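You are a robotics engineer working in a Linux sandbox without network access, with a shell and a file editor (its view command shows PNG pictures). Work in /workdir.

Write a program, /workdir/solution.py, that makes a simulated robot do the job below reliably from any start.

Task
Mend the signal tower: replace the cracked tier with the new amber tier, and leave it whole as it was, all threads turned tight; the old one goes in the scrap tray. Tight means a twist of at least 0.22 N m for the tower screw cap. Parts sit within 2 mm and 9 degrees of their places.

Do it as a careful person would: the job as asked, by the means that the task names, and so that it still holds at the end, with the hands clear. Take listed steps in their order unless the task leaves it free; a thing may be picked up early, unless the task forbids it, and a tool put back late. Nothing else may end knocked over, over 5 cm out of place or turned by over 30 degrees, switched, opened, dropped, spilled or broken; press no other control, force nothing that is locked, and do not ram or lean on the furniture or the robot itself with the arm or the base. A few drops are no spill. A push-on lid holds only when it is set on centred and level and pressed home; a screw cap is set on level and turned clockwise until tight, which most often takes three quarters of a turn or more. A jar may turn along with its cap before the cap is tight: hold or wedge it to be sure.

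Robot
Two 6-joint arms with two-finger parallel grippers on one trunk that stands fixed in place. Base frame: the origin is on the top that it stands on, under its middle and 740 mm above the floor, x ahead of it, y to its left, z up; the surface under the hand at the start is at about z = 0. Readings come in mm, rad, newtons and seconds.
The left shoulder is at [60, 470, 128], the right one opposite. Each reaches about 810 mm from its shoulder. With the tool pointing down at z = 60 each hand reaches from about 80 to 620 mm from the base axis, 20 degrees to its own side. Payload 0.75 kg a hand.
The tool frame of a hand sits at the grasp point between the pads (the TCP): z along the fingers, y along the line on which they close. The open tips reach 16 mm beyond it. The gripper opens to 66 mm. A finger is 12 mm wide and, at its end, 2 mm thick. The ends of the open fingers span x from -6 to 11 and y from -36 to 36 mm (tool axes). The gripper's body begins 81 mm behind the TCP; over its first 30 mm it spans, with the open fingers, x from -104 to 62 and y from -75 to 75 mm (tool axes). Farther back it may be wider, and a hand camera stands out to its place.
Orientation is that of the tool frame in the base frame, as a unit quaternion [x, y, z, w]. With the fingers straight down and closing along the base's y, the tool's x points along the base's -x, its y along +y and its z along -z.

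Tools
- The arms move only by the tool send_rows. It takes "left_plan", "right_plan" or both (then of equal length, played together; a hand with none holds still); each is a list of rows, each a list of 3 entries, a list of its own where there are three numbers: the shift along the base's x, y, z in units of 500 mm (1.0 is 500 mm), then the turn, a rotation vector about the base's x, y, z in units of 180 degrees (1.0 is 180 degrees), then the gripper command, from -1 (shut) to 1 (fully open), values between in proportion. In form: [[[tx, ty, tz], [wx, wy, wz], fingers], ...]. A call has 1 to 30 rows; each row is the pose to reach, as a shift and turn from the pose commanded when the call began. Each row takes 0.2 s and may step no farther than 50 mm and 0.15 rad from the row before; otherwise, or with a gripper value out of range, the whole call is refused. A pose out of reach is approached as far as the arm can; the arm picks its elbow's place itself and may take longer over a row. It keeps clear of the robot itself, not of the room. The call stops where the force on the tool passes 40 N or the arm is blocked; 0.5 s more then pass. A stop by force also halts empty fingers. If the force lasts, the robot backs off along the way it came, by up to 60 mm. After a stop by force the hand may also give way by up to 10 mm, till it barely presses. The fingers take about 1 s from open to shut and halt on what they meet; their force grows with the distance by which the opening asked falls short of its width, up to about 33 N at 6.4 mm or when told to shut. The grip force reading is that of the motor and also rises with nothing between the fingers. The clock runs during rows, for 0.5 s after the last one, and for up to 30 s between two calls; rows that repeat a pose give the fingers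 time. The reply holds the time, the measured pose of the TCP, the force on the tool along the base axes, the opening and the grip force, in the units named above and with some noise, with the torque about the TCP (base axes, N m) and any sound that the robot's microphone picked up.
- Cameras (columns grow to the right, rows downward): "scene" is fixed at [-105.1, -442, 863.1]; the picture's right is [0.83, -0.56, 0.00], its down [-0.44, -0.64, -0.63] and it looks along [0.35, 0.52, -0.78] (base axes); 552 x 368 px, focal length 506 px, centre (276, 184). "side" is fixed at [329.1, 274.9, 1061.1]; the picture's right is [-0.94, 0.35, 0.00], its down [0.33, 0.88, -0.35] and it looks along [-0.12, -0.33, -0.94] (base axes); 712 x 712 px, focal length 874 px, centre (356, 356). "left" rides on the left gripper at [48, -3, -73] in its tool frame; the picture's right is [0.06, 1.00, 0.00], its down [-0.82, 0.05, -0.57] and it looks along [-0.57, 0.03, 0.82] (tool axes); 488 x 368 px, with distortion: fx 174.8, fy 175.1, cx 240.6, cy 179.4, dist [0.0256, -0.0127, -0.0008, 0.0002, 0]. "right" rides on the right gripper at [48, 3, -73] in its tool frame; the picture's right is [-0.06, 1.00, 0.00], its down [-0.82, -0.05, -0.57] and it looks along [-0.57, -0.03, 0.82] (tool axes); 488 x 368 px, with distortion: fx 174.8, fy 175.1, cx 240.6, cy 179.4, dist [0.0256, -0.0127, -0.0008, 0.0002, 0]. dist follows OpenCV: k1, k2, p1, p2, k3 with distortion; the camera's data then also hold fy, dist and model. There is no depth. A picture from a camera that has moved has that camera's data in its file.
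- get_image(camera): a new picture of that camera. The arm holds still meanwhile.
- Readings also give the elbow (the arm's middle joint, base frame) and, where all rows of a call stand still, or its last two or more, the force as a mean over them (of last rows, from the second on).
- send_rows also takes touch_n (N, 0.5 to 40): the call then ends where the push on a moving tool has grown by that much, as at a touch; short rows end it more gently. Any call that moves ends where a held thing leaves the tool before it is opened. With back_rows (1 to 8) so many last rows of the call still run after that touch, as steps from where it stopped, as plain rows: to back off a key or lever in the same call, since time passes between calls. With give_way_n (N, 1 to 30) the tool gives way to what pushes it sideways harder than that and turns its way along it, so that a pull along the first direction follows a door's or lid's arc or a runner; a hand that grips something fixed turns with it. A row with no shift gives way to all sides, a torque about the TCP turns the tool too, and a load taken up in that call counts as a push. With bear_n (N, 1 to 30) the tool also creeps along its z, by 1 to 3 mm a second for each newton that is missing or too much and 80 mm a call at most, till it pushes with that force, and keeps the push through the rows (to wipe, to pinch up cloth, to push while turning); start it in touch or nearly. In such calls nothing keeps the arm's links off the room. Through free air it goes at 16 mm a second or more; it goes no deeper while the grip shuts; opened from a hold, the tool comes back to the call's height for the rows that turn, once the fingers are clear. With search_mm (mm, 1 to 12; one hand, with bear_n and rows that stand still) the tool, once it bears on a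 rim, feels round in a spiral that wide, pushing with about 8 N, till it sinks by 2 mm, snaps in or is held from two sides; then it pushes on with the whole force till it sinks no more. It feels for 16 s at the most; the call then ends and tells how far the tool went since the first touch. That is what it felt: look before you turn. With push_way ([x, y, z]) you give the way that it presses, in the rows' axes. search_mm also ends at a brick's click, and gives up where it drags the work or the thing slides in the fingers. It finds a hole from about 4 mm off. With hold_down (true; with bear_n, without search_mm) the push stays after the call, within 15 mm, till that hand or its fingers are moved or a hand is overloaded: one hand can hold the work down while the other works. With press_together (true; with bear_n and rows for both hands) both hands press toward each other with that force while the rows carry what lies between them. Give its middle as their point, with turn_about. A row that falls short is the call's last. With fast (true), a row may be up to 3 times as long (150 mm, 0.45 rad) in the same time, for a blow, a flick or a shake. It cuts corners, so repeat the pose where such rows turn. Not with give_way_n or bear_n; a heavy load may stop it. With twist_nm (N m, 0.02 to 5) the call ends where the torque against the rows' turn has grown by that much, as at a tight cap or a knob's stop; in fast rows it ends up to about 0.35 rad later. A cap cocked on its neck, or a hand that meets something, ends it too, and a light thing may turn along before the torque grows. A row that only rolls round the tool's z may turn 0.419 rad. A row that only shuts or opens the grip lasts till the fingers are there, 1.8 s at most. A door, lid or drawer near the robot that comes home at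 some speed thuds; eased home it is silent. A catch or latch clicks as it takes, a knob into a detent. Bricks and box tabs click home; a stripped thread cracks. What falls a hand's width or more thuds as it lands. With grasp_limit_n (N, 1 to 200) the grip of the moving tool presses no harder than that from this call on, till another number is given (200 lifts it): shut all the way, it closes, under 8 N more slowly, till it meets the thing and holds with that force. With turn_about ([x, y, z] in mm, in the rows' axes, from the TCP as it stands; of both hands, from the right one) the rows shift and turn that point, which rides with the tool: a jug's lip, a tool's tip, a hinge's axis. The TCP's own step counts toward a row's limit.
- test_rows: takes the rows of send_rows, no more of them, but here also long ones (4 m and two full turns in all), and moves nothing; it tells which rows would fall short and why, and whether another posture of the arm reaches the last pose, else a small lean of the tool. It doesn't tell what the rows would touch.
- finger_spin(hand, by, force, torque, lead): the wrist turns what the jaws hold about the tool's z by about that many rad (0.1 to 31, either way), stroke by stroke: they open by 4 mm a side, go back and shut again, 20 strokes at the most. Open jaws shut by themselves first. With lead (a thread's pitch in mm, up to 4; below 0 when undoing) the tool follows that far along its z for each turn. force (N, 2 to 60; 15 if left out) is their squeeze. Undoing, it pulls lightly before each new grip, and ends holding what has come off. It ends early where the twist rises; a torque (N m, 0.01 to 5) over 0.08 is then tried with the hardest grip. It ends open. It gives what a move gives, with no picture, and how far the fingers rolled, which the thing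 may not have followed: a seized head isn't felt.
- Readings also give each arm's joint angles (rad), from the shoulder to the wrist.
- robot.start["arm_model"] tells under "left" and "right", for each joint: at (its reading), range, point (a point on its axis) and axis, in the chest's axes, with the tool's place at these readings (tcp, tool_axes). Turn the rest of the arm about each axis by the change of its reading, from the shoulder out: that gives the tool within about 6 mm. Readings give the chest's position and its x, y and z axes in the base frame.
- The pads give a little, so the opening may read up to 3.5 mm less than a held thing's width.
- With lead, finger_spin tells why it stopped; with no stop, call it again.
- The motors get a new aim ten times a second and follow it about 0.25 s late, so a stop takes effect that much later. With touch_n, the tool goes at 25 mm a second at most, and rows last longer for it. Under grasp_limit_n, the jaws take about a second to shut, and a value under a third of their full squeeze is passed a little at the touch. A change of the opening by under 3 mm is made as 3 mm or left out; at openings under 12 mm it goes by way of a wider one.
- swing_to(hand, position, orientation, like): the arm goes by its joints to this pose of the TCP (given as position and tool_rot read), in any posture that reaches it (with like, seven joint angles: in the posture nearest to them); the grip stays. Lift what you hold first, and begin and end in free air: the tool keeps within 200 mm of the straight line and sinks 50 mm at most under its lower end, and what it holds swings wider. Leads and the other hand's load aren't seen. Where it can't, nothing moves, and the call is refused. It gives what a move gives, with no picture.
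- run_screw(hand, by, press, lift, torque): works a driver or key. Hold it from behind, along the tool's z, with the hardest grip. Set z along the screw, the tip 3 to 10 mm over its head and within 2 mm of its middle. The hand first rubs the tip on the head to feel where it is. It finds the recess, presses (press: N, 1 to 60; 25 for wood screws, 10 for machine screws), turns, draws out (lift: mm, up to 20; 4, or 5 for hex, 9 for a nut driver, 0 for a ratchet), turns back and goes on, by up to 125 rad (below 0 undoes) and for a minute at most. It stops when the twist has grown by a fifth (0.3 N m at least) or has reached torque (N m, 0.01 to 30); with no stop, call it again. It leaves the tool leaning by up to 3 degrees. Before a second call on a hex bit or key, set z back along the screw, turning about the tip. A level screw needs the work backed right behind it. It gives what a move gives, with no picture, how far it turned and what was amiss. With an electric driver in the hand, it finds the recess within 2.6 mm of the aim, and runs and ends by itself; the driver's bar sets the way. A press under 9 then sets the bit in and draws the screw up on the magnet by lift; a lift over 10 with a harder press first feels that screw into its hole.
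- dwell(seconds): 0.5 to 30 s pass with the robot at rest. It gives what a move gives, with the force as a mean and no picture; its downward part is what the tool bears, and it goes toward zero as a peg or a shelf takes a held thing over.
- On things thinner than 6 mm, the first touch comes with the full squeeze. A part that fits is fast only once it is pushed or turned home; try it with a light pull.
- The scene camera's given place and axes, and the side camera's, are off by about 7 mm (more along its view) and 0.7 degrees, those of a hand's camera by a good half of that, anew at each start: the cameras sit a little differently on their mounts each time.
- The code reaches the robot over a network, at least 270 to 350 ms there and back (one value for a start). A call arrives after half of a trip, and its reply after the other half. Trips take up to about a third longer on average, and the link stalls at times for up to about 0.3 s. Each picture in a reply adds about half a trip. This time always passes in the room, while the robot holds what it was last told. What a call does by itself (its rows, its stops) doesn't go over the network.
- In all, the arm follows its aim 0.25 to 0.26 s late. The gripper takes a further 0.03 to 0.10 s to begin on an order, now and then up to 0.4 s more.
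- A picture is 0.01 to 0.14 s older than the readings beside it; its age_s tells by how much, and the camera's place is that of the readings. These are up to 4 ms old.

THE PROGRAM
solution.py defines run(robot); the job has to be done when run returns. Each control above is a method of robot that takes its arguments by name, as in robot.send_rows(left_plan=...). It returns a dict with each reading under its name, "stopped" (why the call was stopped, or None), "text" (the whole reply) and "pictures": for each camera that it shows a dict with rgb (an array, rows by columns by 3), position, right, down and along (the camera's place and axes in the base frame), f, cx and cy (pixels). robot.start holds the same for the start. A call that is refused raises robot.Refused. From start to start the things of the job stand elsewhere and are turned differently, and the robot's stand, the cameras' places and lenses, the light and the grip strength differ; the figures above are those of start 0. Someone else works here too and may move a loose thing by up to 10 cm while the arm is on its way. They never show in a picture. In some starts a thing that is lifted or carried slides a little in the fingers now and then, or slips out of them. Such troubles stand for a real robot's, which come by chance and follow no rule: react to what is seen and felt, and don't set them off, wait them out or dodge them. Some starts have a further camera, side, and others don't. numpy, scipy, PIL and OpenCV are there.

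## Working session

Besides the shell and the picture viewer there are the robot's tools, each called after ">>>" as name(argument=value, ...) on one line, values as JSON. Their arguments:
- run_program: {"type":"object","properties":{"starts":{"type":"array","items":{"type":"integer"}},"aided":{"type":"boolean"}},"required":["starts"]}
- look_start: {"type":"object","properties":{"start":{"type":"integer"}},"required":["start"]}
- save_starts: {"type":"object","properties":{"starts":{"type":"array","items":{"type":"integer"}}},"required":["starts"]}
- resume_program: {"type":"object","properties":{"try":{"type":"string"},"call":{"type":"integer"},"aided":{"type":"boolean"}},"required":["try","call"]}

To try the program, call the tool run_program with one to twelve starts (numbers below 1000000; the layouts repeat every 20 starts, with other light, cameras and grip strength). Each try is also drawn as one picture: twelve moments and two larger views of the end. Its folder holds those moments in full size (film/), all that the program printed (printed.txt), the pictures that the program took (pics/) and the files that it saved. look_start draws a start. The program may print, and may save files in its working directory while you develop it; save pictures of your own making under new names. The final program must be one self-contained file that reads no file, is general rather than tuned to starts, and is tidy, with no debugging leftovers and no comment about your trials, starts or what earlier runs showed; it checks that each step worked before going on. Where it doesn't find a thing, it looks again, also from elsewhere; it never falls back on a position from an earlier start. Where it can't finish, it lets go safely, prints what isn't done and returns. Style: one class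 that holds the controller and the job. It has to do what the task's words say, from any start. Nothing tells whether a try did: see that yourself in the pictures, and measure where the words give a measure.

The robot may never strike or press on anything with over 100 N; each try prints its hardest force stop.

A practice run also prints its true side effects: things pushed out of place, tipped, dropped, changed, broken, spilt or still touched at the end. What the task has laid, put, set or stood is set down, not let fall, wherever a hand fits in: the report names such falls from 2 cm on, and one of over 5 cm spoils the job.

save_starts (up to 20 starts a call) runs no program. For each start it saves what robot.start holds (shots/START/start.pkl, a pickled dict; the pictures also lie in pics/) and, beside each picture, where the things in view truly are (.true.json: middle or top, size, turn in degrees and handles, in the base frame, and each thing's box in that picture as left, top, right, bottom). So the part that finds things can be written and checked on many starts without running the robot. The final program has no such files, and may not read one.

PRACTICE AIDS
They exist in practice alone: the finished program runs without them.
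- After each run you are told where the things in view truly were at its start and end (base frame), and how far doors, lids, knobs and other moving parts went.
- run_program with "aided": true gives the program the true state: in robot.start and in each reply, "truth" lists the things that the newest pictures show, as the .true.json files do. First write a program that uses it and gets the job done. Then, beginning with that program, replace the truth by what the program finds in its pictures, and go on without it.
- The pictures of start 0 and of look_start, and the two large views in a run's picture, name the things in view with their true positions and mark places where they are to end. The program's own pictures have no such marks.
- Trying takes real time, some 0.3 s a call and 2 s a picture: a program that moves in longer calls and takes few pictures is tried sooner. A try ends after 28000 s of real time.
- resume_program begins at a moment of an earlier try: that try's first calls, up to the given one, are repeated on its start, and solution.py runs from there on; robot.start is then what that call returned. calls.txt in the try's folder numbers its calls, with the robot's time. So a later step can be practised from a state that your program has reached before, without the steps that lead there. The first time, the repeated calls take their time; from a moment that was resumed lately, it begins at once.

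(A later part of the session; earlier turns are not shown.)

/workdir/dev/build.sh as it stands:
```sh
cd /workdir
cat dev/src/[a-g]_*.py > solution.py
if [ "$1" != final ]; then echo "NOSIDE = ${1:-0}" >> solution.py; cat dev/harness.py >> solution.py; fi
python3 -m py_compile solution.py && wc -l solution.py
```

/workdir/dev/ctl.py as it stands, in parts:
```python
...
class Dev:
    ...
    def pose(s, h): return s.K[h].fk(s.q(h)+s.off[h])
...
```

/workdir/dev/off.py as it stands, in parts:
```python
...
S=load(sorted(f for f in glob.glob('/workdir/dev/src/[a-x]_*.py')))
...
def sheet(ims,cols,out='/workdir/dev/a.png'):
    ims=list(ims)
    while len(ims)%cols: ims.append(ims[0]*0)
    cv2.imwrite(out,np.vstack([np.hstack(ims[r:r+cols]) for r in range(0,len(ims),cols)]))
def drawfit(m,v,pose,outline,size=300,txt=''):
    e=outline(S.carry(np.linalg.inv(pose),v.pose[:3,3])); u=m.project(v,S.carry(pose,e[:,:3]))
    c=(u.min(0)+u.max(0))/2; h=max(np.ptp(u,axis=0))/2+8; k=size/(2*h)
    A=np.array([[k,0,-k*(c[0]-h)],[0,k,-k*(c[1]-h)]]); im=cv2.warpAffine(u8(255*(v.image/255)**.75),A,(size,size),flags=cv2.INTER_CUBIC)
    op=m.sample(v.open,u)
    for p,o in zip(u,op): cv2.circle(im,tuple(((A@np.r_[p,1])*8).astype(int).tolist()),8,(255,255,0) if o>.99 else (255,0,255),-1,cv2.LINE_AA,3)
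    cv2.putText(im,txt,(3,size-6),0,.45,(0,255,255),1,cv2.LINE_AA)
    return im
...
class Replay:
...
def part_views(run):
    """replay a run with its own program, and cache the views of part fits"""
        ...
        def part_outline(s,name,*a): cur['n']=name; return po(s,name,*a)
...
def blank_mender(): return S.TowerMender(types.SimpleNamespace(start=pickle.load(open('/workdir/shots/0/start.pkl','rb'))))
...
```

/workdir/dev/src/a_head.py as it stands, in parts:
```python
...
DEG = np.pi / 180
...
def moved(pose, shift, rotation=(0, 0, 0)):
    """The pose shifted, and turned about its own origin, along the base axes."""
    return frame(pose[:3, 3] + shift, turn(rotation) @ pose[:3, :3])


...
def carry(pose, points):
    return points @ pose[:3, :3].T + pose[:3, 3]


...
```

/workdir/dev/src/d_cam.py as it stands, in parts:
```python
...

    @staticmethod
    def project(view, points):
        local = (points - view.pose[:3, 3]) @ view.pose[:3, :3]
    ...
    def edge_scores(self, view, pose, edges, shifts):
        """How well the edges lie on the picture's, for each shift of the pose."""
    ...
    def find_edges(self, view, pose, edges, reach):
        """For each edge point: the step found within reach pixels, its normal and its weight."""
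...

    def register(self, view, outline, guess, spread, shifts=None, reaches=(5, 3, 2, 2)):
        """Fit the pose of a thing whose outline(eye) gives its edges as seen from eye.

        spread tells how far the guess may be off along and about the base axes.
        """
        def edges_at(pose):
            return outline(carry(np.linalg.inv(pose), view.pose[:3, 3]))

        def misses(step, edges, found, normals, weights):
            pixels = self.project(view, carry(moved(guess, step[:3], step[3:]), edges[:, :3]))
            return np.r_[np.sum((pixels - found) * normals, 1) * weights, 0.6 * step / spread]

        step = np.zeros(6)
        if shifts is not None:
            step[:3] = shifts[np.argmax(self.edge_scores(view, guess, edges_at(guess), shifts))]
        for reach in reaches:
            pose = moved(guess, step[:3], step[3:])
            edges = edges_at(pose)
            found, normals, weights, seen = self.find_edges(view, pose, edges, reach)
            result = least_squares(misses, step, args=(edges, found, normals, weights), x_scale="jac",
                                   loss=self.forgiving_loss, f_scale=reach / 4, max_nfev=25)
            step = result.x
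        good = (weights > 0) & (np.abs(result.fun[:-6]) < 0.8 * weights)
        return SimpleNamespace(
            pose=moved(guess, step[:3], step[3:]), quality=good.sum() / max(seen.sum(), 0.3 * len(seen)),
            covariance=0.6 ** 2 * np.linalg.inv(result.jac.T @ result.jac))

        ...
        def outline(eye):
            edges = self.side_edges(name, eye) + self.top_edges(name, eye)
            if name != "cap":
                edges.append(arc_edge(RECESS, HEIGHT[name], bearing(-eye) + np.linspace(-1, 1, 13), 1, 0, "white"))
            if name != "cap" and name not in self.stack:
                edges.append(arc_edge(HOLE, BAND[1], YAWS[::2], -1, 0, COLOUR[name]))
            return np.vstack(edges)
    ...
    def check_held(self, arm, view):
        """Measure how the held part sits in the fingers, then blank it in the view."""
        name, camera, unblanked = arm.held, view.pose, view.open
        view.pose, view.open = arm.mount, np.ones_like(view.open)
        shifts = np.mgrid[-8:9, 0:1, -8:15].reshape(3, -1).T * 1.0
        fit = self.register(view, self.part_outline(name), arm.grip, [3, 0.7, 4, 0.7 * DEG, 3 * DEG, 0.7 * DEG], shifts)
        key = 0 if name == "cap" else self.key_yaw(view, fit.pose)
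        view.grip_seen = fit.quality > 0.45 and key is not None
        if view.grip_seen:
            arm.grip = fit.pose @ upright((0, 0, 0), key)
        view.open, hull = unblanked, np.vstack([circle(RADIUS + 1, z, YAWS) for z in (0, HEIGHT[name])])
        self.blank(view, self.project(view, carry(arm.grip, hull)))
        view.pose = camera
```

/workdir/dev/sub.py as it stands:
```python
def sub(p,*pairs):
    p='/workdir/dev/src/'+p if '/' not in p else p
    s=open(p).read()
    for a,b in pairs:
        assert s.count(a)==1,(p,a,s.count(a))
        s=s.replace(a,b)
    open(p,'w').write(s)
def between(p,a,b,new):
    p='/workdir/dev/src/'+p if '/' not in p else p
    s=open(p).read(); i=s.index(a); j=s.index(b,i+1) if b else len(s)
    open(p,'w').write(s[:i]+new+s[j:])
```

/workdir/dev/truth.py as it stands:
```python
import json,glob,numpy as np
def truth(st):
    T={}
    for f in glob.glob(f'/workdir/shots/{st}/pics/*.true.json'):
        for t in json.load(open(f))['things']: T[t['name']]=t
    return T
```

View /workdir/runs/022_start0/film.png

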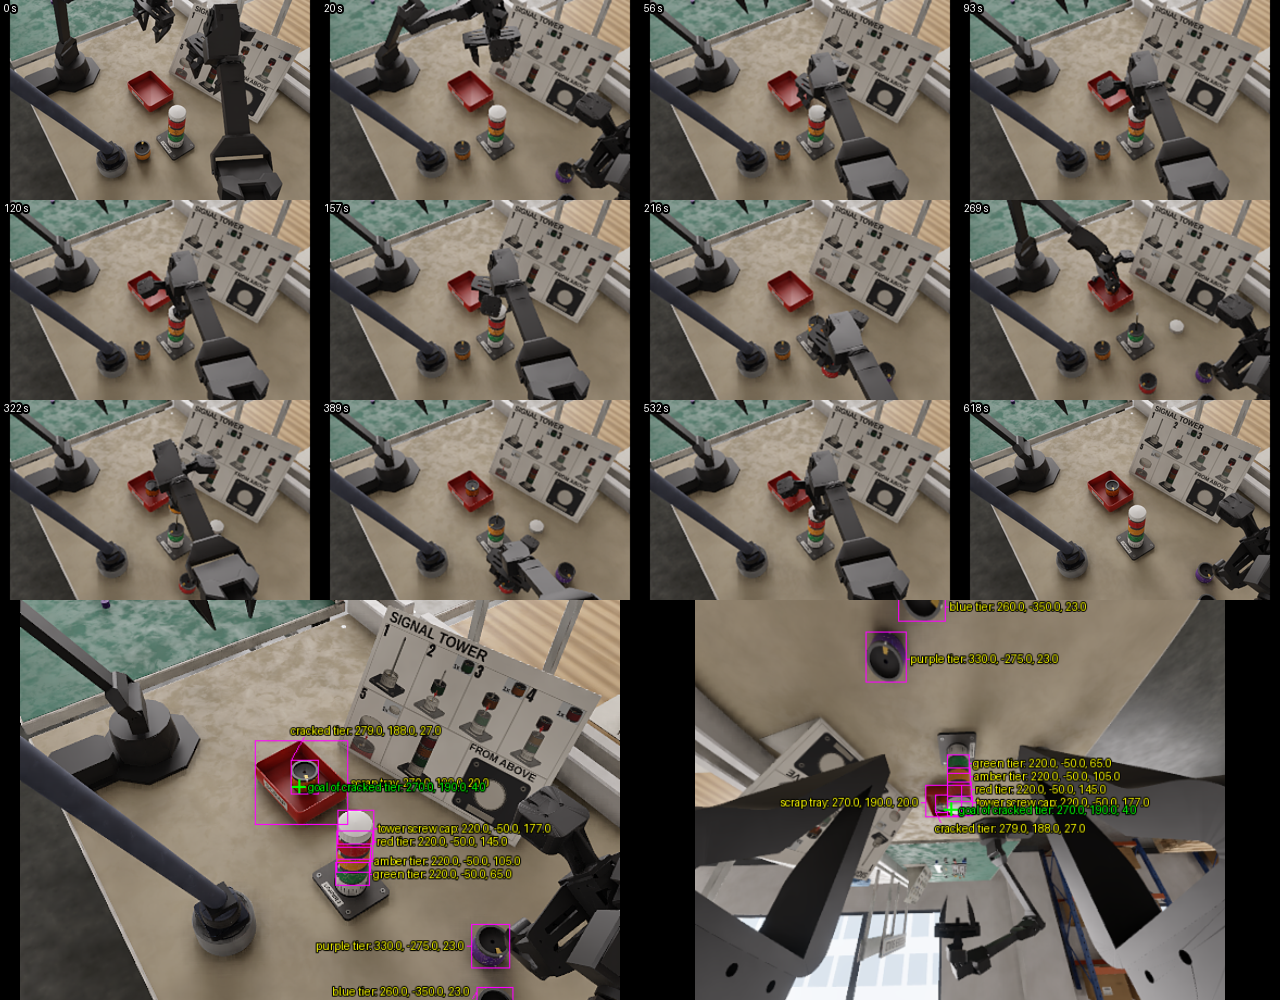

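```bash
cd /workdir; cat > dev/c21.py <<'E'
from off import *
m=blank_mender(); ims=[]; P=part_views(sys.argv[1])
for i,o in enumerate(P):
    if not o['held'] or o['name']=='cap': continue
    v=o['view']; m.stack=[]; ol=m.part_outline(o['name']); e=ol(S.carry(np.linalg.inv(o['guess']),v.pose[:3,3]))
    sc=m.edge_scores(v,o['guess'],e,o['shifts']); k=np.argsort(-sc)[:4]
    print(i,o['name'],o['quality'].round(2),o['pose'][:3,3],o['guess'][:3,3],[(o['shifts'][j].tolist(),round(float(sc[j]),1)) for j in k])
    ims.append(drawfit(m,v,o['pose'],ol,380,txt=str(i)))
sheet(ims,4)
E
python3 dev/c21.py 022
```

```text
The tower is mended, its cap is tight and the cracked tier is in the scrap tray.
4 red 0.79 [ 1.12  1.54 33.68] [ 1.11  1.26 33.24] [([0.0, 0.0, 1.0], 10.6), ([0.0, 0.0, 0.0], 10.6), ([-1.0, 0.0, 2.0], 10.2), ([-1.0, 0.0, 1.0], 9.7)]
5 red 0.81 [ 1.13  1.51 33.68] [ 1.12  1.54 33.68] [([0.0, 0.0, 0.0], 11.0), ([0.0, 0.0, -1.0], 10.8), ([0.0, 0.0, 1.0], 10.8), ([-1.0, 0.0, 2.0], 10.4)]
7 cracked 0.83 [ 5.96  0.45 32.15] [ 6.48 -0.17 31.68] [([-1.0, 0.0, 2.0], 11.2), ([-1.0, 0.0, 1.0], 11.2), ([0.0, 0.0, 0.0], 10.9), ([0.0, 0.0, -1.0], 10.7)]
8 cracked 0.83 [ 5.85  0.49 32.2 ] [ 5.96  0.45 32.15] [([-1.0, 0.0, 2.0], 11.0), ([0.0, 0.0, 0.0], 10.9), ([0.0, 0.0, 1.0], 10.9), ([-1.0, 0.0, 1.0], 10.9)]
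11 amber 0.82 [ 7.73  1.37 33.05] [ 7.53  0.73 32.4 ] [([0.0, 0.0, 1.0], 11.1), ([0.0, 0.0, 0.0], 11.0), ([0.0, 0.0, 2.0], 10.8), ([-1.0, 0.0, 2.0], 10.8)]
12 amber 0.83 [ 7.74  1.3  32.96] [ 7.73  1.37 33.05] [([0.0, 0.0, 0.0], 11.5), ([0.0, 0.0, -1.0], 11.4), ([-1.0, 0.0, 1.0], 11.3), ([0.0, 0.0, 1.0], 11.1)]
15 red 0.48 [-2.17  1.36 38.46] [-1.97  0.09 33.89] [([-2.0, 0.0, 7.0], 7.3), ([0.0, 0.0, 0.0], 7.1), ([1.0, 0.0, -1.0], 7.1), ([-1.0, 0.0, 4.0], 7.1)]
16 red 0.75 [-1.91  1.09 33.85] [-2.17  1.36 38.46] [([1.0, 0.0, -4.0], 9.6), ([1.0, 0.0, -5.0], 9.6), ([1.0, 0.0, -6.0], 9.1), ([0.0, 0.0, -3.0], 9.0)]
```

View /workdir/dev/a.png

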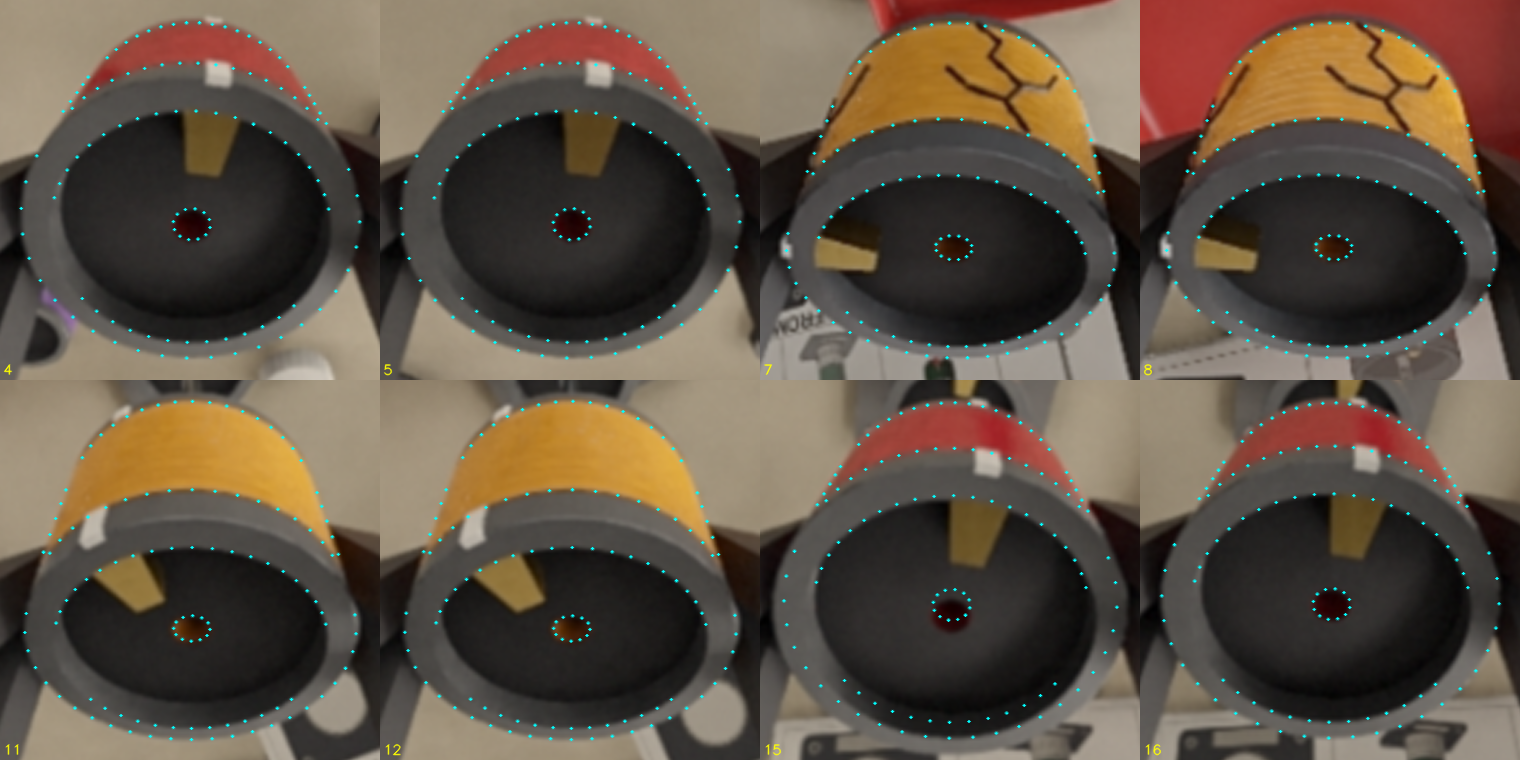

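```bash
cd /workdir; PYTHONPATH=dev python3 - <<'E'
from sub import *
between('d_cam.py','    def register','    @staticmethod\n    def forgiving_loss','''    def register(self, view, outline, guess, spread, shifts, reaches=(5, 3, 2, 2)):
        """Fit the pose of a thing whose outline(eye) gives its edges as seen from eye.

        spread tells how far the guess may be off along and about the base axes.
        The fit starts from the likeliest of the shifts, and from others if that one ends badly.
        """
        def edges_at(pose):
            return outline(carry(np.linalg.inv(pose), view.pose[:3, 3]))

        def misses(step, edges, found, normals, weights):
            pixels = self.project(view, carry(moved(guess, step[:3], step[3:]), edges[:, :3]))
            return np.r_[np.sum((pixels - found) * normals, 1) * weights, 0.6 * step / spread]

        def refine(step):
            for reach in reaches:
                pose = moved(guess, step[:3], step[3:])
                edges = edges_at(pose)
                found, normals, weights, seen = self.find_edges(view, pose, edges, reach)
                result = least_squares(misses, step, args=(edges, found, normals, weights), x_scale="jac",
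                                       loss=self.forgiving_loss, f_scale=reach / 4, max_nfev=25)
                step = result.x
            good = (weights > 0) & (np.abs(result.fun[:-6]) < 0.8 * weights)
            return SimpleNamespace(
                pose=moved(guess, step[:3], step[3:]), quality=good.sum() / max(seen.sum(), 0.3 * len(seen)),
                covariance=0.6 ** 2 * np.linalg.inv(result.jac.T @ result.jac))

        scores, fits = self.edge_scores(view, guess, edges_at(guess), shifts), []
        while len(fits) < 3 and not any(fit.quality > 0.7 for fit in fits):
            shift = shifts[np.argmax(scores)]
            scores[np.linalg.norm(shifts - shift, axis=1) < 3.5] = -np.inf
            fits.append(refine(np.r_[shift, 0, 0, 0]))
        return max(fits, key=lambda fit: fit.quality)

''')
sub('d_cam.py',('np.mgrid[-8:9, 0:1, -8:15]','np.mgrid[-8:9, -2:3, -8:15]'),('[3, 0.7, 4, 0.7 * DEG, 3 * DEG, 0.7 * DEG]','[3, 1.5, 4, 0.7 * DEG, 3 * DEG, 0.7 * DEG]'))
E
bash dev/build.sh 1
```

```text
1433 solution.py
```

>>> run_program(starts=[1,2,3,4,5,9], aided=true)

```text
start 1: the program ran to its end; ended at 627 s after 326 calls; force stops 0; side effects: none; picture: runs/023_start1/film.png
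truly, at the start (base frame, mm): green tier middle [220.0, -100.0, 65.0], turned -90.0 degrees; amber tier middle [328.0, -8.0, 23.0], turned 179.0 degrees; red tier middle [220.0, -100.0, 145.0], turned -90.0 degrees; tower screw cap middle [220.0, -100.0, 177.0], turned -90.0 degrees; cracked tier middle [220.0, -100.0, 105.0], turned -90.0 degrees; scrap top [270.0, 140.0, 4.0], turned -87.0 degrees; purple tier middle [330.0, -325.0, 23.0], turned -20.0 degrees; blue tier middle [260.0, -400.0, 23.0], turned -120.0 degrees
truly, at the end (base frame, mm): green tier middle [220.0, -100.0, 65.0], turned -90.0 degrees; amber tier middle [220.0, -100.0, 105.0], turned -93.0 degrees; red tier middle [220.0, -100.0, 145.0], turned -91.0 degrees; tower screw cap middle [220.0, -100.0, 177.0], turned 107.0 degrees; cracked tier middle [274.0, 141.0, 27.0], turned -10.0 degrees; scrap top [270.0, 140.0, 4.0], turned -87.0 degrees; blue tier middle [260.0, -400.0, 23.0], turned -120.0 degrees; purple tier middle [330.0, -325.0, 23.0], turned -20.0 degrees; scrap tray middle [270.0, 140.0, 20.0], turned -87.0 degrees
The tower is mended, its cap is tight and the cracked tier is in the scrap tray.
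calls 326 t 627.0 cpu 25

start 2: the program ran to its end; ended at 753 s after 361 calls; force stops 0; side effects: none; picture: runs/023_start2/film.png
truly, at the start (base frame, mm): green tier middle [170.0, -50.0, 65.0], turned -90.0 degrees; amber tier middle [173.0, -144.0, 23.0], turned 23.0 degrees; red tier middle [170.0, -50.0, 145.0], turned -90.0 degrees; tower screw cap middle [170.0, -50.0, 177.0], turned -90.0 degrees; cracked tier middle [170.0, -50.0, 105.0], turned -90.0 degrees; scrap top [220.0, 190.0, 4.0], turned -87.0 degrees; purple tier middle [280.0, -275.0, 23.0], turned -20.0 degrees; blue tier middle [210.0, -350.0, 23.0], turned -120.0 degrees; signal tower leaflet middle [494.0, 107.0, 133.0], turned -106.0 degrees; scrap tray middle [220.0, 190.0, 20.0], turned -87.0 degrees
truly, at the end (base frame, mm): green tier middle [170.0, -50.0, 65.0], turned -90.0 degrees; amber tier middle [170.0, -50.0, 105.0], turned -90.0 degrees; red tier middle [117.0, -300.0, 27.0], turned -165.0 degrees; tower screw cap middle [301.0, -159.0, 9.0], turned 82.0 degrees; cracked tier middle [228.0, 191.0, 27.0], turned -22.0 degrees; scrap top [220.0, 190.0, 4.0], turned -87.0 degrees; blue tier middle [210.0, -350.0, 23.0], turned -120.0 degrees; purple tier middle [280.0, -275.0, 23.0], turned -20.0 degrees; scrap tray middle [220.0, 190.0, 20.0], turned -87.0 degrees; signal tower leaflet middle [494.0, 107.0, 133.0], turned -106.0 degrees
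Trying again: the red part slipped out of the fingers.
Trying again: the red part is not where it was.
Trying again: the right arm fell short of its aim.
While freeing the right hand: the right arm fell short of its aim.
Trying again: the right arm fell short of its aim.
Trying again: the right arm fell short of its aim.
While freeing the right hand: the right arm fell short of its aim.
Trying again: the right arm fell short of its aim.
Trying again: the right arm fell short of its aim.
While freeing the right hand: the right arm fell short of its aim.
Trying again: the right arm fell short of its aim.
Stopped: the right arm fell short of its aim. Not done: put the red tier back; screw the cap on tight.
calls 361 t 753.0 cpu 51

start 3: the program ran to its end; ended at 714 s after 370 calls; force stops 0; side effects: none; picture: runs/023_start3/film.png
truly, at the start (base frame, mm): green tier middle [120.0, -50.0, 65.0], turned -90.0 degrees; amber tier middle [247.0, -53.0, 23.0], turned -155.0 degrees; red tier middle [120.0, -50.0, 145.0], turned -90.0 degrees; tower screw cap middle [120.0, -50.0, 177.0], turned -90.0 degrees; cracked tier middle [120.0, -50.0, 105.0], turned -90.0 degrees; scrap top [170.0, 190.0, 4.0], turned -87.0 degrees; purple tier middle [230.0, -275.0, 23.0], turned -20.0 degrees; signal tower leaflet middle [415.0, 193.0, 133.0], turned -92.0 degrees; blue tier middle [160.0, -350.0, 23.0], turned -120.0 degrees; scrap tray middle [170.0, 190.0, 20.0], turned -87.0 degrees
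truly, at the end (base frame, mm): green tier middle [120.0, -50.0, 65.0], turned -90.0 degrees; amber tier middle [120.0, -50.0, 105.0], turned -91.0 degrees; red tier middle [120.0, -50.0, 145.0], turned -90.0 degrees; tower screw cap middle [120.0, -50.0, 177.0], turned 49.0 degrees; cracked tier middle [172.0, 189.0, 27.0], turned -23.0 degrees; scrap top [170.0, 190.0, 4.0], turned -87.0 degrees; blue tier middle [160.0, -350.0, 23.0], turned -120.0 degrees; purple tier middle [230.0, -275.0, 23.0], turned -20.0 degrees; signal tower leaflet middle [441.0, 196.0, 133.0], turned -85.0 degrees; scrap tray middle [170.0, 190.0, 20.0], turned -87.0 degrees
Trying again: the red part is not where it was.
The tower is mended, its cap is tight and the cracked tier is in the scrap tray.
calls 370 t 714.0 cpu 29

start 4: the program ran to its end; ended at 705 s after 383 calls; force stops 0; side effects: none; picture: runs/023_start4/film.png
truly, at the start (base frame, mm): green tier middle [320.0, -100.0, 65.0], turned -90.0 degrees; amber tier middle [127.0, -135.0, 23.0], turned 139.0 degrees; red tier middle [320.0, -100.0, 145.0], turned -90.0 degrees; tower screw cap middle [320.0, -100.0, 177.0], turned -90.0 degrees; cracked tier middle [320.0, -100.0, 105.0], turned -90.0 degrees; scrap top [370.0, 140.0, 4.0], turned -87.0 degrees; purple tier middle [430.0, -325.0, 23.0], turned -20.0 degrees; blue tier middle [360.0, -400.0, 23.0], turned -120.0 degrees
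truly, at the end (base frame, mm): green tier middle [320.0, -100.0, 65.0], turned -90.0 degrees; amber tier middle [320.0, -100.0, 105.0], turned -91.0 degrees; red tier middle [320.0, -100.0, 145.0], turned -91.0 degrees; tower screw cap middle [320.0, -100.0, 177.0], turned 175.0 degrees; cracked tier middle [373.0, 138.0, 27.0], turned -44.0 degrees; scrap top [370.0, 140.0, 4.0], turned -87.0 degrees; blue tier middle [360.0, -400.0, 23.0], turned -120.0 degrees; purple tier middle [430.0, -325.0, 23.0], turned -20.0 degrees; scrap tray middle [370.0, 140.0, 20.0], turned -87.0 degrees
Trying again: the scrap tray is not where it was.
The tower is mended, its cap is tight and the cracked tier is in the scrap tray.
calls 383 t 704.5 cpu 37

start 5: the program ran to its end; ended at 764 s after 422 calls; force stops 0; side effects: none; picture: runs/023_start5/film.png
truly, at the start (base frame, mm): green tier middle [320.0, 50.0, 65.0], turned -90.0 degrees; amber tier middle [169.0, 21.0, 23.0], turned 158.0 degrees; red tier middle [320.0, 50.0, 145.0], turned -90.0 degrees; tower screw cap middle [320.0, 50.0, 177.0], turned -90.0 degrees; cracked tier middle [320.0, 50.0, 105.0], turned -90.0 degrees; scrap top [370.0, 290.0, 4.0], turned -87.0 degrees; scrap tray middle [370.0, 290.0, 20.0], turned -87.0 degrees; blue tier middle [360.0, -250.0, 23.0], turned -120.0 degrees; signal tower leaflet middle [610.0, 254.0, 133.0], turned -97.0 degrees; purple tier middle [430.0, -175.0, 23.0], turned -20.0 degrees
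truly, at the end (base frame, mm): green tier middle [320.0, 50.0, 65.0], turned -90.0 degrees; amber tier middle [320.0, 50.0, 105.0], turned -92.0 degrees; red tier middle [320.0, 50.0, 145.0], turned -90.0 degrees; tower screw cap middle [320.0, 50.0, 177.0], turned -96.0 degrees; cracked tier middle [374.0, 292.0, 27.0], turned -99.0 degrees; scrap top [370.0, 290.0, 4.0], turned -87.0 degrees; blue tier middle [360.0, -250.0, 23.0], turned -120.0 degrees; scrap tray middle [370.0, 290.0, 20.0], turned -87.0 degrees; purple tier middle [430.0, -175.0, 23.0], turned -20.0 degrees
Trying again: the red part did not find the rod.
The tower is mended, its cap is tight and the cracked tier is in the scrap tray.
calls 422 t 763.7 cpu 31

start 9: the program ran to its end; ended at 1095 s after 506 calls; force stops 0; side effects: none; picture: runs/023_start9/film.png
truly, at the start (base frame, mm): green tier middle [320.0, 0.0, 65.0], turned -90.0 degrees; amber tier middle [360.0, -128.0, 23.0], turned 73.0 degrees; red tier middle [320.0, 0.0, 145.0], turned -90.0 degrees; tower screw cap middle [320.0, 0.0, 177.0], turned -90.0 degrees; cracked tier middle [320.0, 0.0, 105.0], turned -90.0 degrees; scrap top [370.0, 240.0, 4.0], turned -87.0 degrees; blue tier middle [360.0, -300.0, 23.0], turned -120.0 degrees; scrap tray middle [370.0, 240.0, 20.0], turned -87.0 degrees; purple tier middle [430.0, -225.0, 23.0], turned -20.0 degrees
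truly, at the end (base frame, mm): green tier middle [320.0, 0.0, 65.0], turned -90.0 degrees; amber tier middle [320.0, 0.0, 105.0], turned -94.0 degrees; red tier middle [87.0, -11.0, 27.0], turned 23.0 degrees; tower screw cap middle [320.0, 0.0, 177.0], turned -79.0 degrees; cracked tier middle [320.0, 0.0, 145.0], turned -89.0 degrees; scrap top [370.0, 240.0, 4.0], turned -87.0 degrees; blue tier middle [360.0, -300.0, 23.0], turned -120.0 degrees; scrap tray middle [370.0, 240.0, 20.0], turned -87.0 degrees; purple tier middle [430.0, -225.0, 23.0], turned -20.0 degrees
Trying again: the left arm fell short of its aim.
While freeing the left hand: the left arm fell short of its aim.
Trying again: the red part is not where it was.
Trying again: the red part is not where it was.
The tower is mended, its cap is tight and the cracked tier is in the scrap tray.
calls 506 t 1094.4 cpu 54
```

```bash
cd /workdir; awk '/> bring red tower/{on=1} on' runs/023_start2/out.txt | sed -E 's/^ +//; s/\[ +/[/g; s/ +\]/]/g; s/ +/ /g' | cut -c1-200 | head -60
```

```text
> bring red tower #200 t372
> survey #200 t372
move #201 r [144.9 -59.1 238.7] h-56 l0.8 s0.858 F[-2.2 -9.7 -4.6] Tz-0.04 w65.6 miss[1.3 0.3 -0.7][-0.3 -0.2 -0.1]
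move #202 r [228.9 -342.2 334.7] h85 l21.9 s0.717 F[0.3 1.7 -4.1] Tz-0.13 w65.6 miss[1.1 2.2 -4.7][-0.2 1.6 0.2]
register f37 left tower q0.77 d[-1.4 -6.7 -4.9] [-0.2 0.7 -0.4]
register f38 right tower q0.81 d[1.1 1.4 -0.9] [-0.9 0.1 0.4]
find_tray [220. 184. 0.] yaw90.0 tilt0.0
search_table red [100. -240. 0.] 0.60
locate red table [100. -240. 0.] yaw180.0 tilt0.0 TRUE [102.0, -238.0] z0.0 key-180 tilt0
plan red right -> tower [170.2 -50.6 122.] yaw-179.8 tilt0.0 from [100. -240. 34.] yaw-150.0 tilt0.0
> inspect right red #206 t379
move #207 r [78.9 -253.4 239.2] h-55 l0.3 s0.626 F[0.3 -5. -3.5] Tz0.01 w65.6 miss[-0.5 0.9 -1.2][-0.2 -0.2 -0.1]
move #208 r [77.7 -251. 92.6] h-56 l0.6 s0.451 F[1.3 0.2 5.6] Tz-0.03 w65.6 miss[0.7 -1.5 -0.6][-0.4 0.5 0.2]
register f39 right outli q0.91 d[1.9 -0.8 0.6] [0.1 -0.3 -0.]
key_yaw 0.1
inspect [101.9 -240.8 0.6] yaw-179.9 tilt0.0 TRUE [102.0, -238.0] z0.0 key-180 tilt0 tower [170.2 -50.6]
> take right red #209 t389
move #210 r [101.8 -239.8 78.2] h-49 l0.4 s0.457 F[-1.5 -5.2 0.3] Tz0.01 w65.6 miss[0.1 -1. -1.6][-0.4 -0.1 -0.1]
move #211 r [101.8 -239.7 34.5] h-50 l0.3 s0.423 F[0.5 0.6 5.3] Tz-0.05 w65.6 miss[0. -1.1 0.][-0.2 0.2 0.]
settle #212 r [101.5 -240.6 34.7] h-50 l0.2 s0.424 F[0.8 1.5 -2.9] Tz0.02 w65.6 miss[0.4 -0.2 -0.2][0.2 0. 0.]
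grip #213 -1 r [101.3 -241.4 34.6] h-50 l0.4 s0.424 F[-0.1 2.8 0.4] Tz-0.01 w53.0
# 214 send_rows {} STOP stopped in row 6 (right hand): the held thing left the tool; the commanded pose is now the measured one | right joints allow a turn about the tool's z of: [2.094, -3.84] stoppe
EXC RuntimeError('the red part slipped out of the fingers')
> free_hands #214 t398
grip #215 1 r [99.9 -240.1 149.4] h-50 l0.2 s0.530 F[1. 0.5 0.3] Tz-0.01 w65.9
move #216 r [99.1 -239.8 243.5] h-50 l1.3 s0.643 F[-0.1 1.2 -4.6] Tz0.05 w65.9 miss[0.8 -0.3 -5.5][-1.2 0.4 0.3]
move #217 r [229.8 -340.2 333.4] h85 l22.2 s0.721 F[-3.8 -0.9 -6.3] Tz-0.12 w65.9 miss[0.2 0.2 -3.4][-0. -0.7 -0.1]
> survey #218 t407
register f40 left tower q0.78 d[-1.1 -3.1 -1.6] [0.4 0.3 -0.5]
register f41 right tower q0.84 d[-0.2 0.6 -1.3] [-1.1 -0. 0.6]
find_tray [220. 184. 0.] yaw96.0 tilt0.0
search_table red [284. -272. 0.] 0.17
> survey #221 t407
move #222 l [329.4 219.8 332.2] h-102 l8.2 s0.901 F[-8.3 6.6 -8.9] Tz0.04 w65.6 miss[0.6 0.2 -2.2][0.8 0.5 0.3]
move #224 l [258.4 98.3 330.1] h-122 l8.4 s0.977 F[-4.7 7.3 -7.1] Tz0.06 w65.6 miss[1.6 1.7 -0.1][-0.3 -0.4 0.3]
move #226 l [148.7 261.1 335.] h42 l8.5 s0.749 F[2.6 -6.2 6.4] Tz-0.07 w65.6 miss[1.3 -1.1 -5.][-0.2 0.7 0.6]
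move #228 l [229.3 331.1 334.3] h161 l8.0 s0.781 F[-4.9 3. -6.3] Tz-0.03 w65.6 miss[0.7 -1.1 -4.3][0.4 -0.5 -0.2]
move #231 l [227.8 341.6 334.2] h-82 l22.1 s0.714 F[5.5 -2.7 6.9] Tz0.06 w65.6 miss[2.2 -1.6 -4.2][0.2 1. -0.1]
move #233 r [330.7 -219.4 326.9] h102 l8.0 s0.900 F[-7.2 -5.8 -8.3] Tz-0.01 w65.9 miss[-0.7 -0.6 3.1][0.2 -0.2 -0.2]
move #235 r [259.1 -98.6 329.2] h121 l7.7 s0.974 F[-3.7 -7.9 -5.1] Tz-0.09 w65.9 miss[0.9 -1.4 0.8][-0.1 0.3 0.]
move #237 r [149.2 -261. 332.3] h-42 l8.3 s0.744 F[2.7 5.6 5.8] Tz0.02 w65.9 miss[0.8 1. -2.3][-0.4 0.1 0.1]
move #239 r [229.2 -330.5 329.9] h-162 l7.7 s0.774 F[-5.5 -3.9 -6.3] Tz0.01 w65.9 miss[0.8 0.5 0.1][-0.2 0.3 0.2]
move #242 r [228.7 -341.1 331.4] h85 l21.9 s0.714 F[5.1 3.6 6.1] Tz-0.05 w65.9 miss[1.3 1.1 -1.4][-0. 0.5 0.2]
register f42 left tower q0.74 d[-1.6 -7.7 -5.3] [-0.6 0.1 -0.3]
register f43 right tower q0.79 d[-0.6 0.8 -2.2] [-1. 0.2 0.4]
find_tray [216. 192. 0.] yaw90.0 tilt0.0
search_table red [96. -376. 0.] 0.41
locate red table [96. -376. 0.] yaw-179.9 tilt0.0 TRUE [117.0, -300.0] z-6.0 key105 tilt90
plan red right -> tower [169.7 -51. 122.] yaw-179.6 tilt0.0 from [96. -376. 34.] yaw-105.0 tilt0.0
> inspect right red #246 t472
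move #247 r [88.5 -400.8 240.1] h8 l1.0 s0.528 F[3.1 3.4 3.8] Tz0.03 w65.9 miss[1. 0.7 -2.1][-1. 0.3 -0.]
move #248 r [90.5 -400.8 108.3] h8 l0.6 s0.321 F[-0.6 -3.7 5.3] Tz0.03 w65.9 miss[-0.9 0.6 -16.3][-0.4 0.5 -0.1]
register f44 right outli q0.10 d[10.5 24.3 1.3] [0.2 0. 0.]
key_yaw 102.0
EXC RuntimeError('the red part is not where it was')
> free_hands #249 t484
grip #250 1 r [90.5 -400.8 108.1] h8 l0.6 s0.321 F[-0.3 -4.2 3.5] Tz-0.01 w65.9
move #251 r [91. -401.9 253.6] h9 l0.8 s0.550 F[-2.3 -2.3 -6.6] Tz-0.03 w65.9 miss[-0.5 1.1 -15.6][-0.1 0.2 -0.2]
move #252 r [230.1 -340.9 344.9] h85 l22.0 s0.736 F[-4.7 0.2 -6.9] Tz-0.16 w65.9 miss[-0.1 0.9 -14.9][-0. 0.1 0.2]
> survey #253 t491
```

```bash
cd /workdir; awk '/> bring red table/{on=1} on' runs/023_start9/out.txt | sed -E 's/^ +//; s/\[ +/[/g; s/ +\]/]/g; s/ +/ /g' | cut -c1-200 | head -60
```

```text
> bring red table #110 t242
locate red tower [324.1 1.4 122.] yaw179.7 tilt0.0 TRUE [320.0, 0.0] z122.0 key-180 tilt0
plan red left -> table [180. -100. 0.] yaw119.7 tilt0.0 from [324.1 1.4 156.] yaw120.0 tilt12.0
> inspect left red #110 t242
move #111 l [312.3 25. 231.1] h0 l11.3 s0.923 F[-6.7 12.4 -6.1] Tz-0.05 w65.9 miss[-0.8 -2. 6.9][-0.6 -0.4 0.1]
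move #112 l [311.6 21.7 204.4] h1 l11.2 s0.904 F[8.1 -13.6 4.5] Tz-0.08 w65.9 miss[-0.1 1.3 9.6][-0.8 -0.2 -0.2]
register f17 left tower q0.83 d[0.5 1.3 2.3] [-0.1 -0.5 0.4]
register f18 left outli q0.83 d[-0.4 0.9 1.3] [0. -0.2 0.]
key_yaw -2.0
inspect [322.6 2.5 123.3] yaw177.9 tilt0.0 TRUE [320.0, 0.0] z122.0 key-180 tilt0 tower [323. 1.7]
> take left red #113 t251
move #114 l [324.5 5.2 196.8] h-2 l11.6 s0.926 F[-7. 12.4 -5.9] Tz0.05 w65.9 miss[-1.9 -2.7 2.5][-0.2 -0.5 -0.2]
move #115 l [322. 2.6 154.8] h-1 l11.7 s0.896 F[5.3 -8.9 2.3] Tz0.02 w65.9 miss[0.6 -0.1 2.5][-0.3 -0. -0.3]
settle #116 l [322.1 2.6 157.3] h-1 l11.6 s0.899 F[-4.7 7.1 -4.2] Tz0.01 w65.9 miss[0.5 -0.1 0.][-0.4 -0.1 -0.2]
grip #117 -1 l [322.6 2.5 160.3] h-1 l11.7 s0.901 F[-3.1 4. -0.3] Tz-0.01 w53.0
move #118 l [322.4 2.7 217.2] h-1 l11.5 s0.944 F[-9.1 13. -7.6] Tz-0.01 w53.0 miss[0.3 -0.2 2.8][-0.1 -0.2 -0.1]
move #119 l [323.6 4.3 236.6] h-1 l11.5 s0.960 F[-7.5 14.3 -7.9] Tz0.01 w52.8 miss[-1.2 -1.6 1.4][0. -0. -0.1]
> put_on_table left #119 t262
move #120 l [177.6 -104.3 235.1] h-44 l20.2 s0.991 F[-1.3 5.9 -1.5] Tz-0.03 w52.8 miss[2.4 4.4 2.9][9.6 2. 0.4]
move #121 l [182.3 -95.1 148.7] h-44 l10.3 s0.983 F[-1.6 5. -0.6] Tz0.01 w52.8 miss[-2.3 -4.9 11.3][-1.9 -0.4 -0.5]
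register f19 left outli q0.78 d[-0.2 -0. 0.] [-0.1 -0.3 0.]
key_yaw 3.7
check_held True grip [7.3 -0.1 36.3] -> [181.9 -94. 111.7] yaw123.9 tilt1.7 TRUE [178.0, -97.0] z110.0 key126 tilt2
> stand left #122 t269
EXC RuntimeError('the left arm fell short of its aim')
EXC RuntimeError('the left arm fell short of its aim')
> free_hands #123 t271
> put_on_table left #123 t271
move #124 l [179.5 -98.8 222.4] h-48 l18.2 s0.989 F[2.7 -8.9 -0.4] Tz0.04 w52.8 miss[-3.7 1. 15.6][9.7 1.8 -0.3]
move #125 l [180. -102.6 234.1] h32 l18.7 s0.993 F[-2.9 17.4 -8.5] Tz-0.07 w52.6 miss[0. 2.6 3.9][7.9 1.6 -0.]
EXC RuntimeError('the left arm fell short of its aim')
# 127 SOUND ['heard: thud']
grip #127 1 l [181.5 -99.5 136.6] h33 l9.2 s0.979 F[-2.3 8.4 -1.] Tz0.04 w65.8
move #128 l [181.1 -101.7 233.7] h32 l19.4 s0.987 F[1.6 -6.9 -1.4] Tz-0.02 w65.8 miss[0.4 2.1 4.3][11. 2.2 0.1]
move #129 l [225.7 341.6 335.8] h-54 l22.7 s0.695 F[0.7 -2.5 -4.9] Tz0.11 w65.8 miss[4.3 -1.6 -5.8][0.5 1. 0.1]
> survey #130 t292
register f20 left tower q0.80 d[-0.8 -4. -3.5] [0.2 0.7 -0.]
register f21 right tower q0.54 d[3.8 9.7 -10.3] [-2.6 0. -5.2]
find_tray [384. 236. 0.] yaw96.0 tilt0.0
search_table red [436. -224. 0.] 0.05
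> survey #133 t292
move #134 l [330.8 218.8 328.2] h-102 l8.0 s0.902 F[-7.7 7.3 -7.5] Tz0.07 w65.8 miss[-0.8 1.2 1.8][0. -0. 0.1]
move #136 l [257.9 98.5 330.8] h-122 l8.1 s0.976 F[-8.1 12.7 -10.9] Tz0.10 w65.8 miss[2.1 1.5 -0.8][-0.1 -0.1 0.5]
move #138 l [150.3 260.6 331.7] h41 l8.2 s0.745 F[0.6 -5.4 6.5] Tz0.04 w65.8 miss[-0.3 -0.6 -1.7][0.2 0. -0.1]
move #140 l [230.7 330.5 332.7] h162 l7.6 s0.778 F[-3.1 2.7 -5.1] Tz-0.04 w65.8 miss[-0.7 -0.5 -2.7][0.3 0.4 -0.7]
move #143 l [228.2 340.9 330.6] h-53 l22.2 s0.691 F[5.3 -1.8 6.2] Tz-0.03 w65.8 miss[1.8 -0.9 -0.6][0. 0.4 -0.]
move #145 r [330.6 -221. 327.6] h102 l8.0 s0.901 F[-7.1 -5.6 -9.4] Tz-0.04 w65.9 miss[-0.6 1. 2.4][0.2 -0.2 -0.3]
move #147 r [260.1 -100.1 326.5] h122 l8.3 s0.972 F[-7.7 -11.8 -10.8] Tz-0.09 w65.9 miss[-0.1 0.1 3.5][0.1 -0.3 -0.4]
move #149 r [148.4 -261.6 331.4] h-41 l8.1 s0.743 F[2.5 6.6 4.2] Tz0.01 w65.9 miss[1.6 1.6 -1.4][-0.2 0. -0.3]
move #151 r [229.2 -330.9 332.7] h-162 l7.6 s0.778 F[-4.9 -3.5 -6.1] Tz0.03 w65.9 miss[0.8 0.9 -2.7][-0.3 0.3 0.4]
move #154 r [228.6 -340.9 331.6] h53 l22.1 s0.693 F[3.8 1.2 5.4] Tz0.00 w65.9 miss[1.4 0.9 -1.6][-0. 0.3 0.]
register f22 left tower q0.78 d[0.1 -2.4 -1.7] [0.2 0.3 0.]
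register f23 right tower q0.53 d[3.6 7.7 -7.2] [-1.8 -0.2 -4.1]
find_tray [376. 240. 0.] yaw90.0 tilt0.0
search_table red [348. 144. 0.] 0.31
locate red table [348. 144. 0.] yaw177.9 tilt0.0 TRUE [87.0, -11.0] z-11.0 key-67 tilt90
> bring cracked tray #158 t357
locate cracked tower [324. 1.7 82.] yaw177.9 tilt0.0 TRUE [320.0, 0.0] z82.0 key-180 tilt0
plan cracked left -> tray [376. 240. 4.] yaw-135.0 tilt0.0 from [324. 1.7 116.] yaw120.0 tilt12.0
> inspect left cracked #158 t357
```

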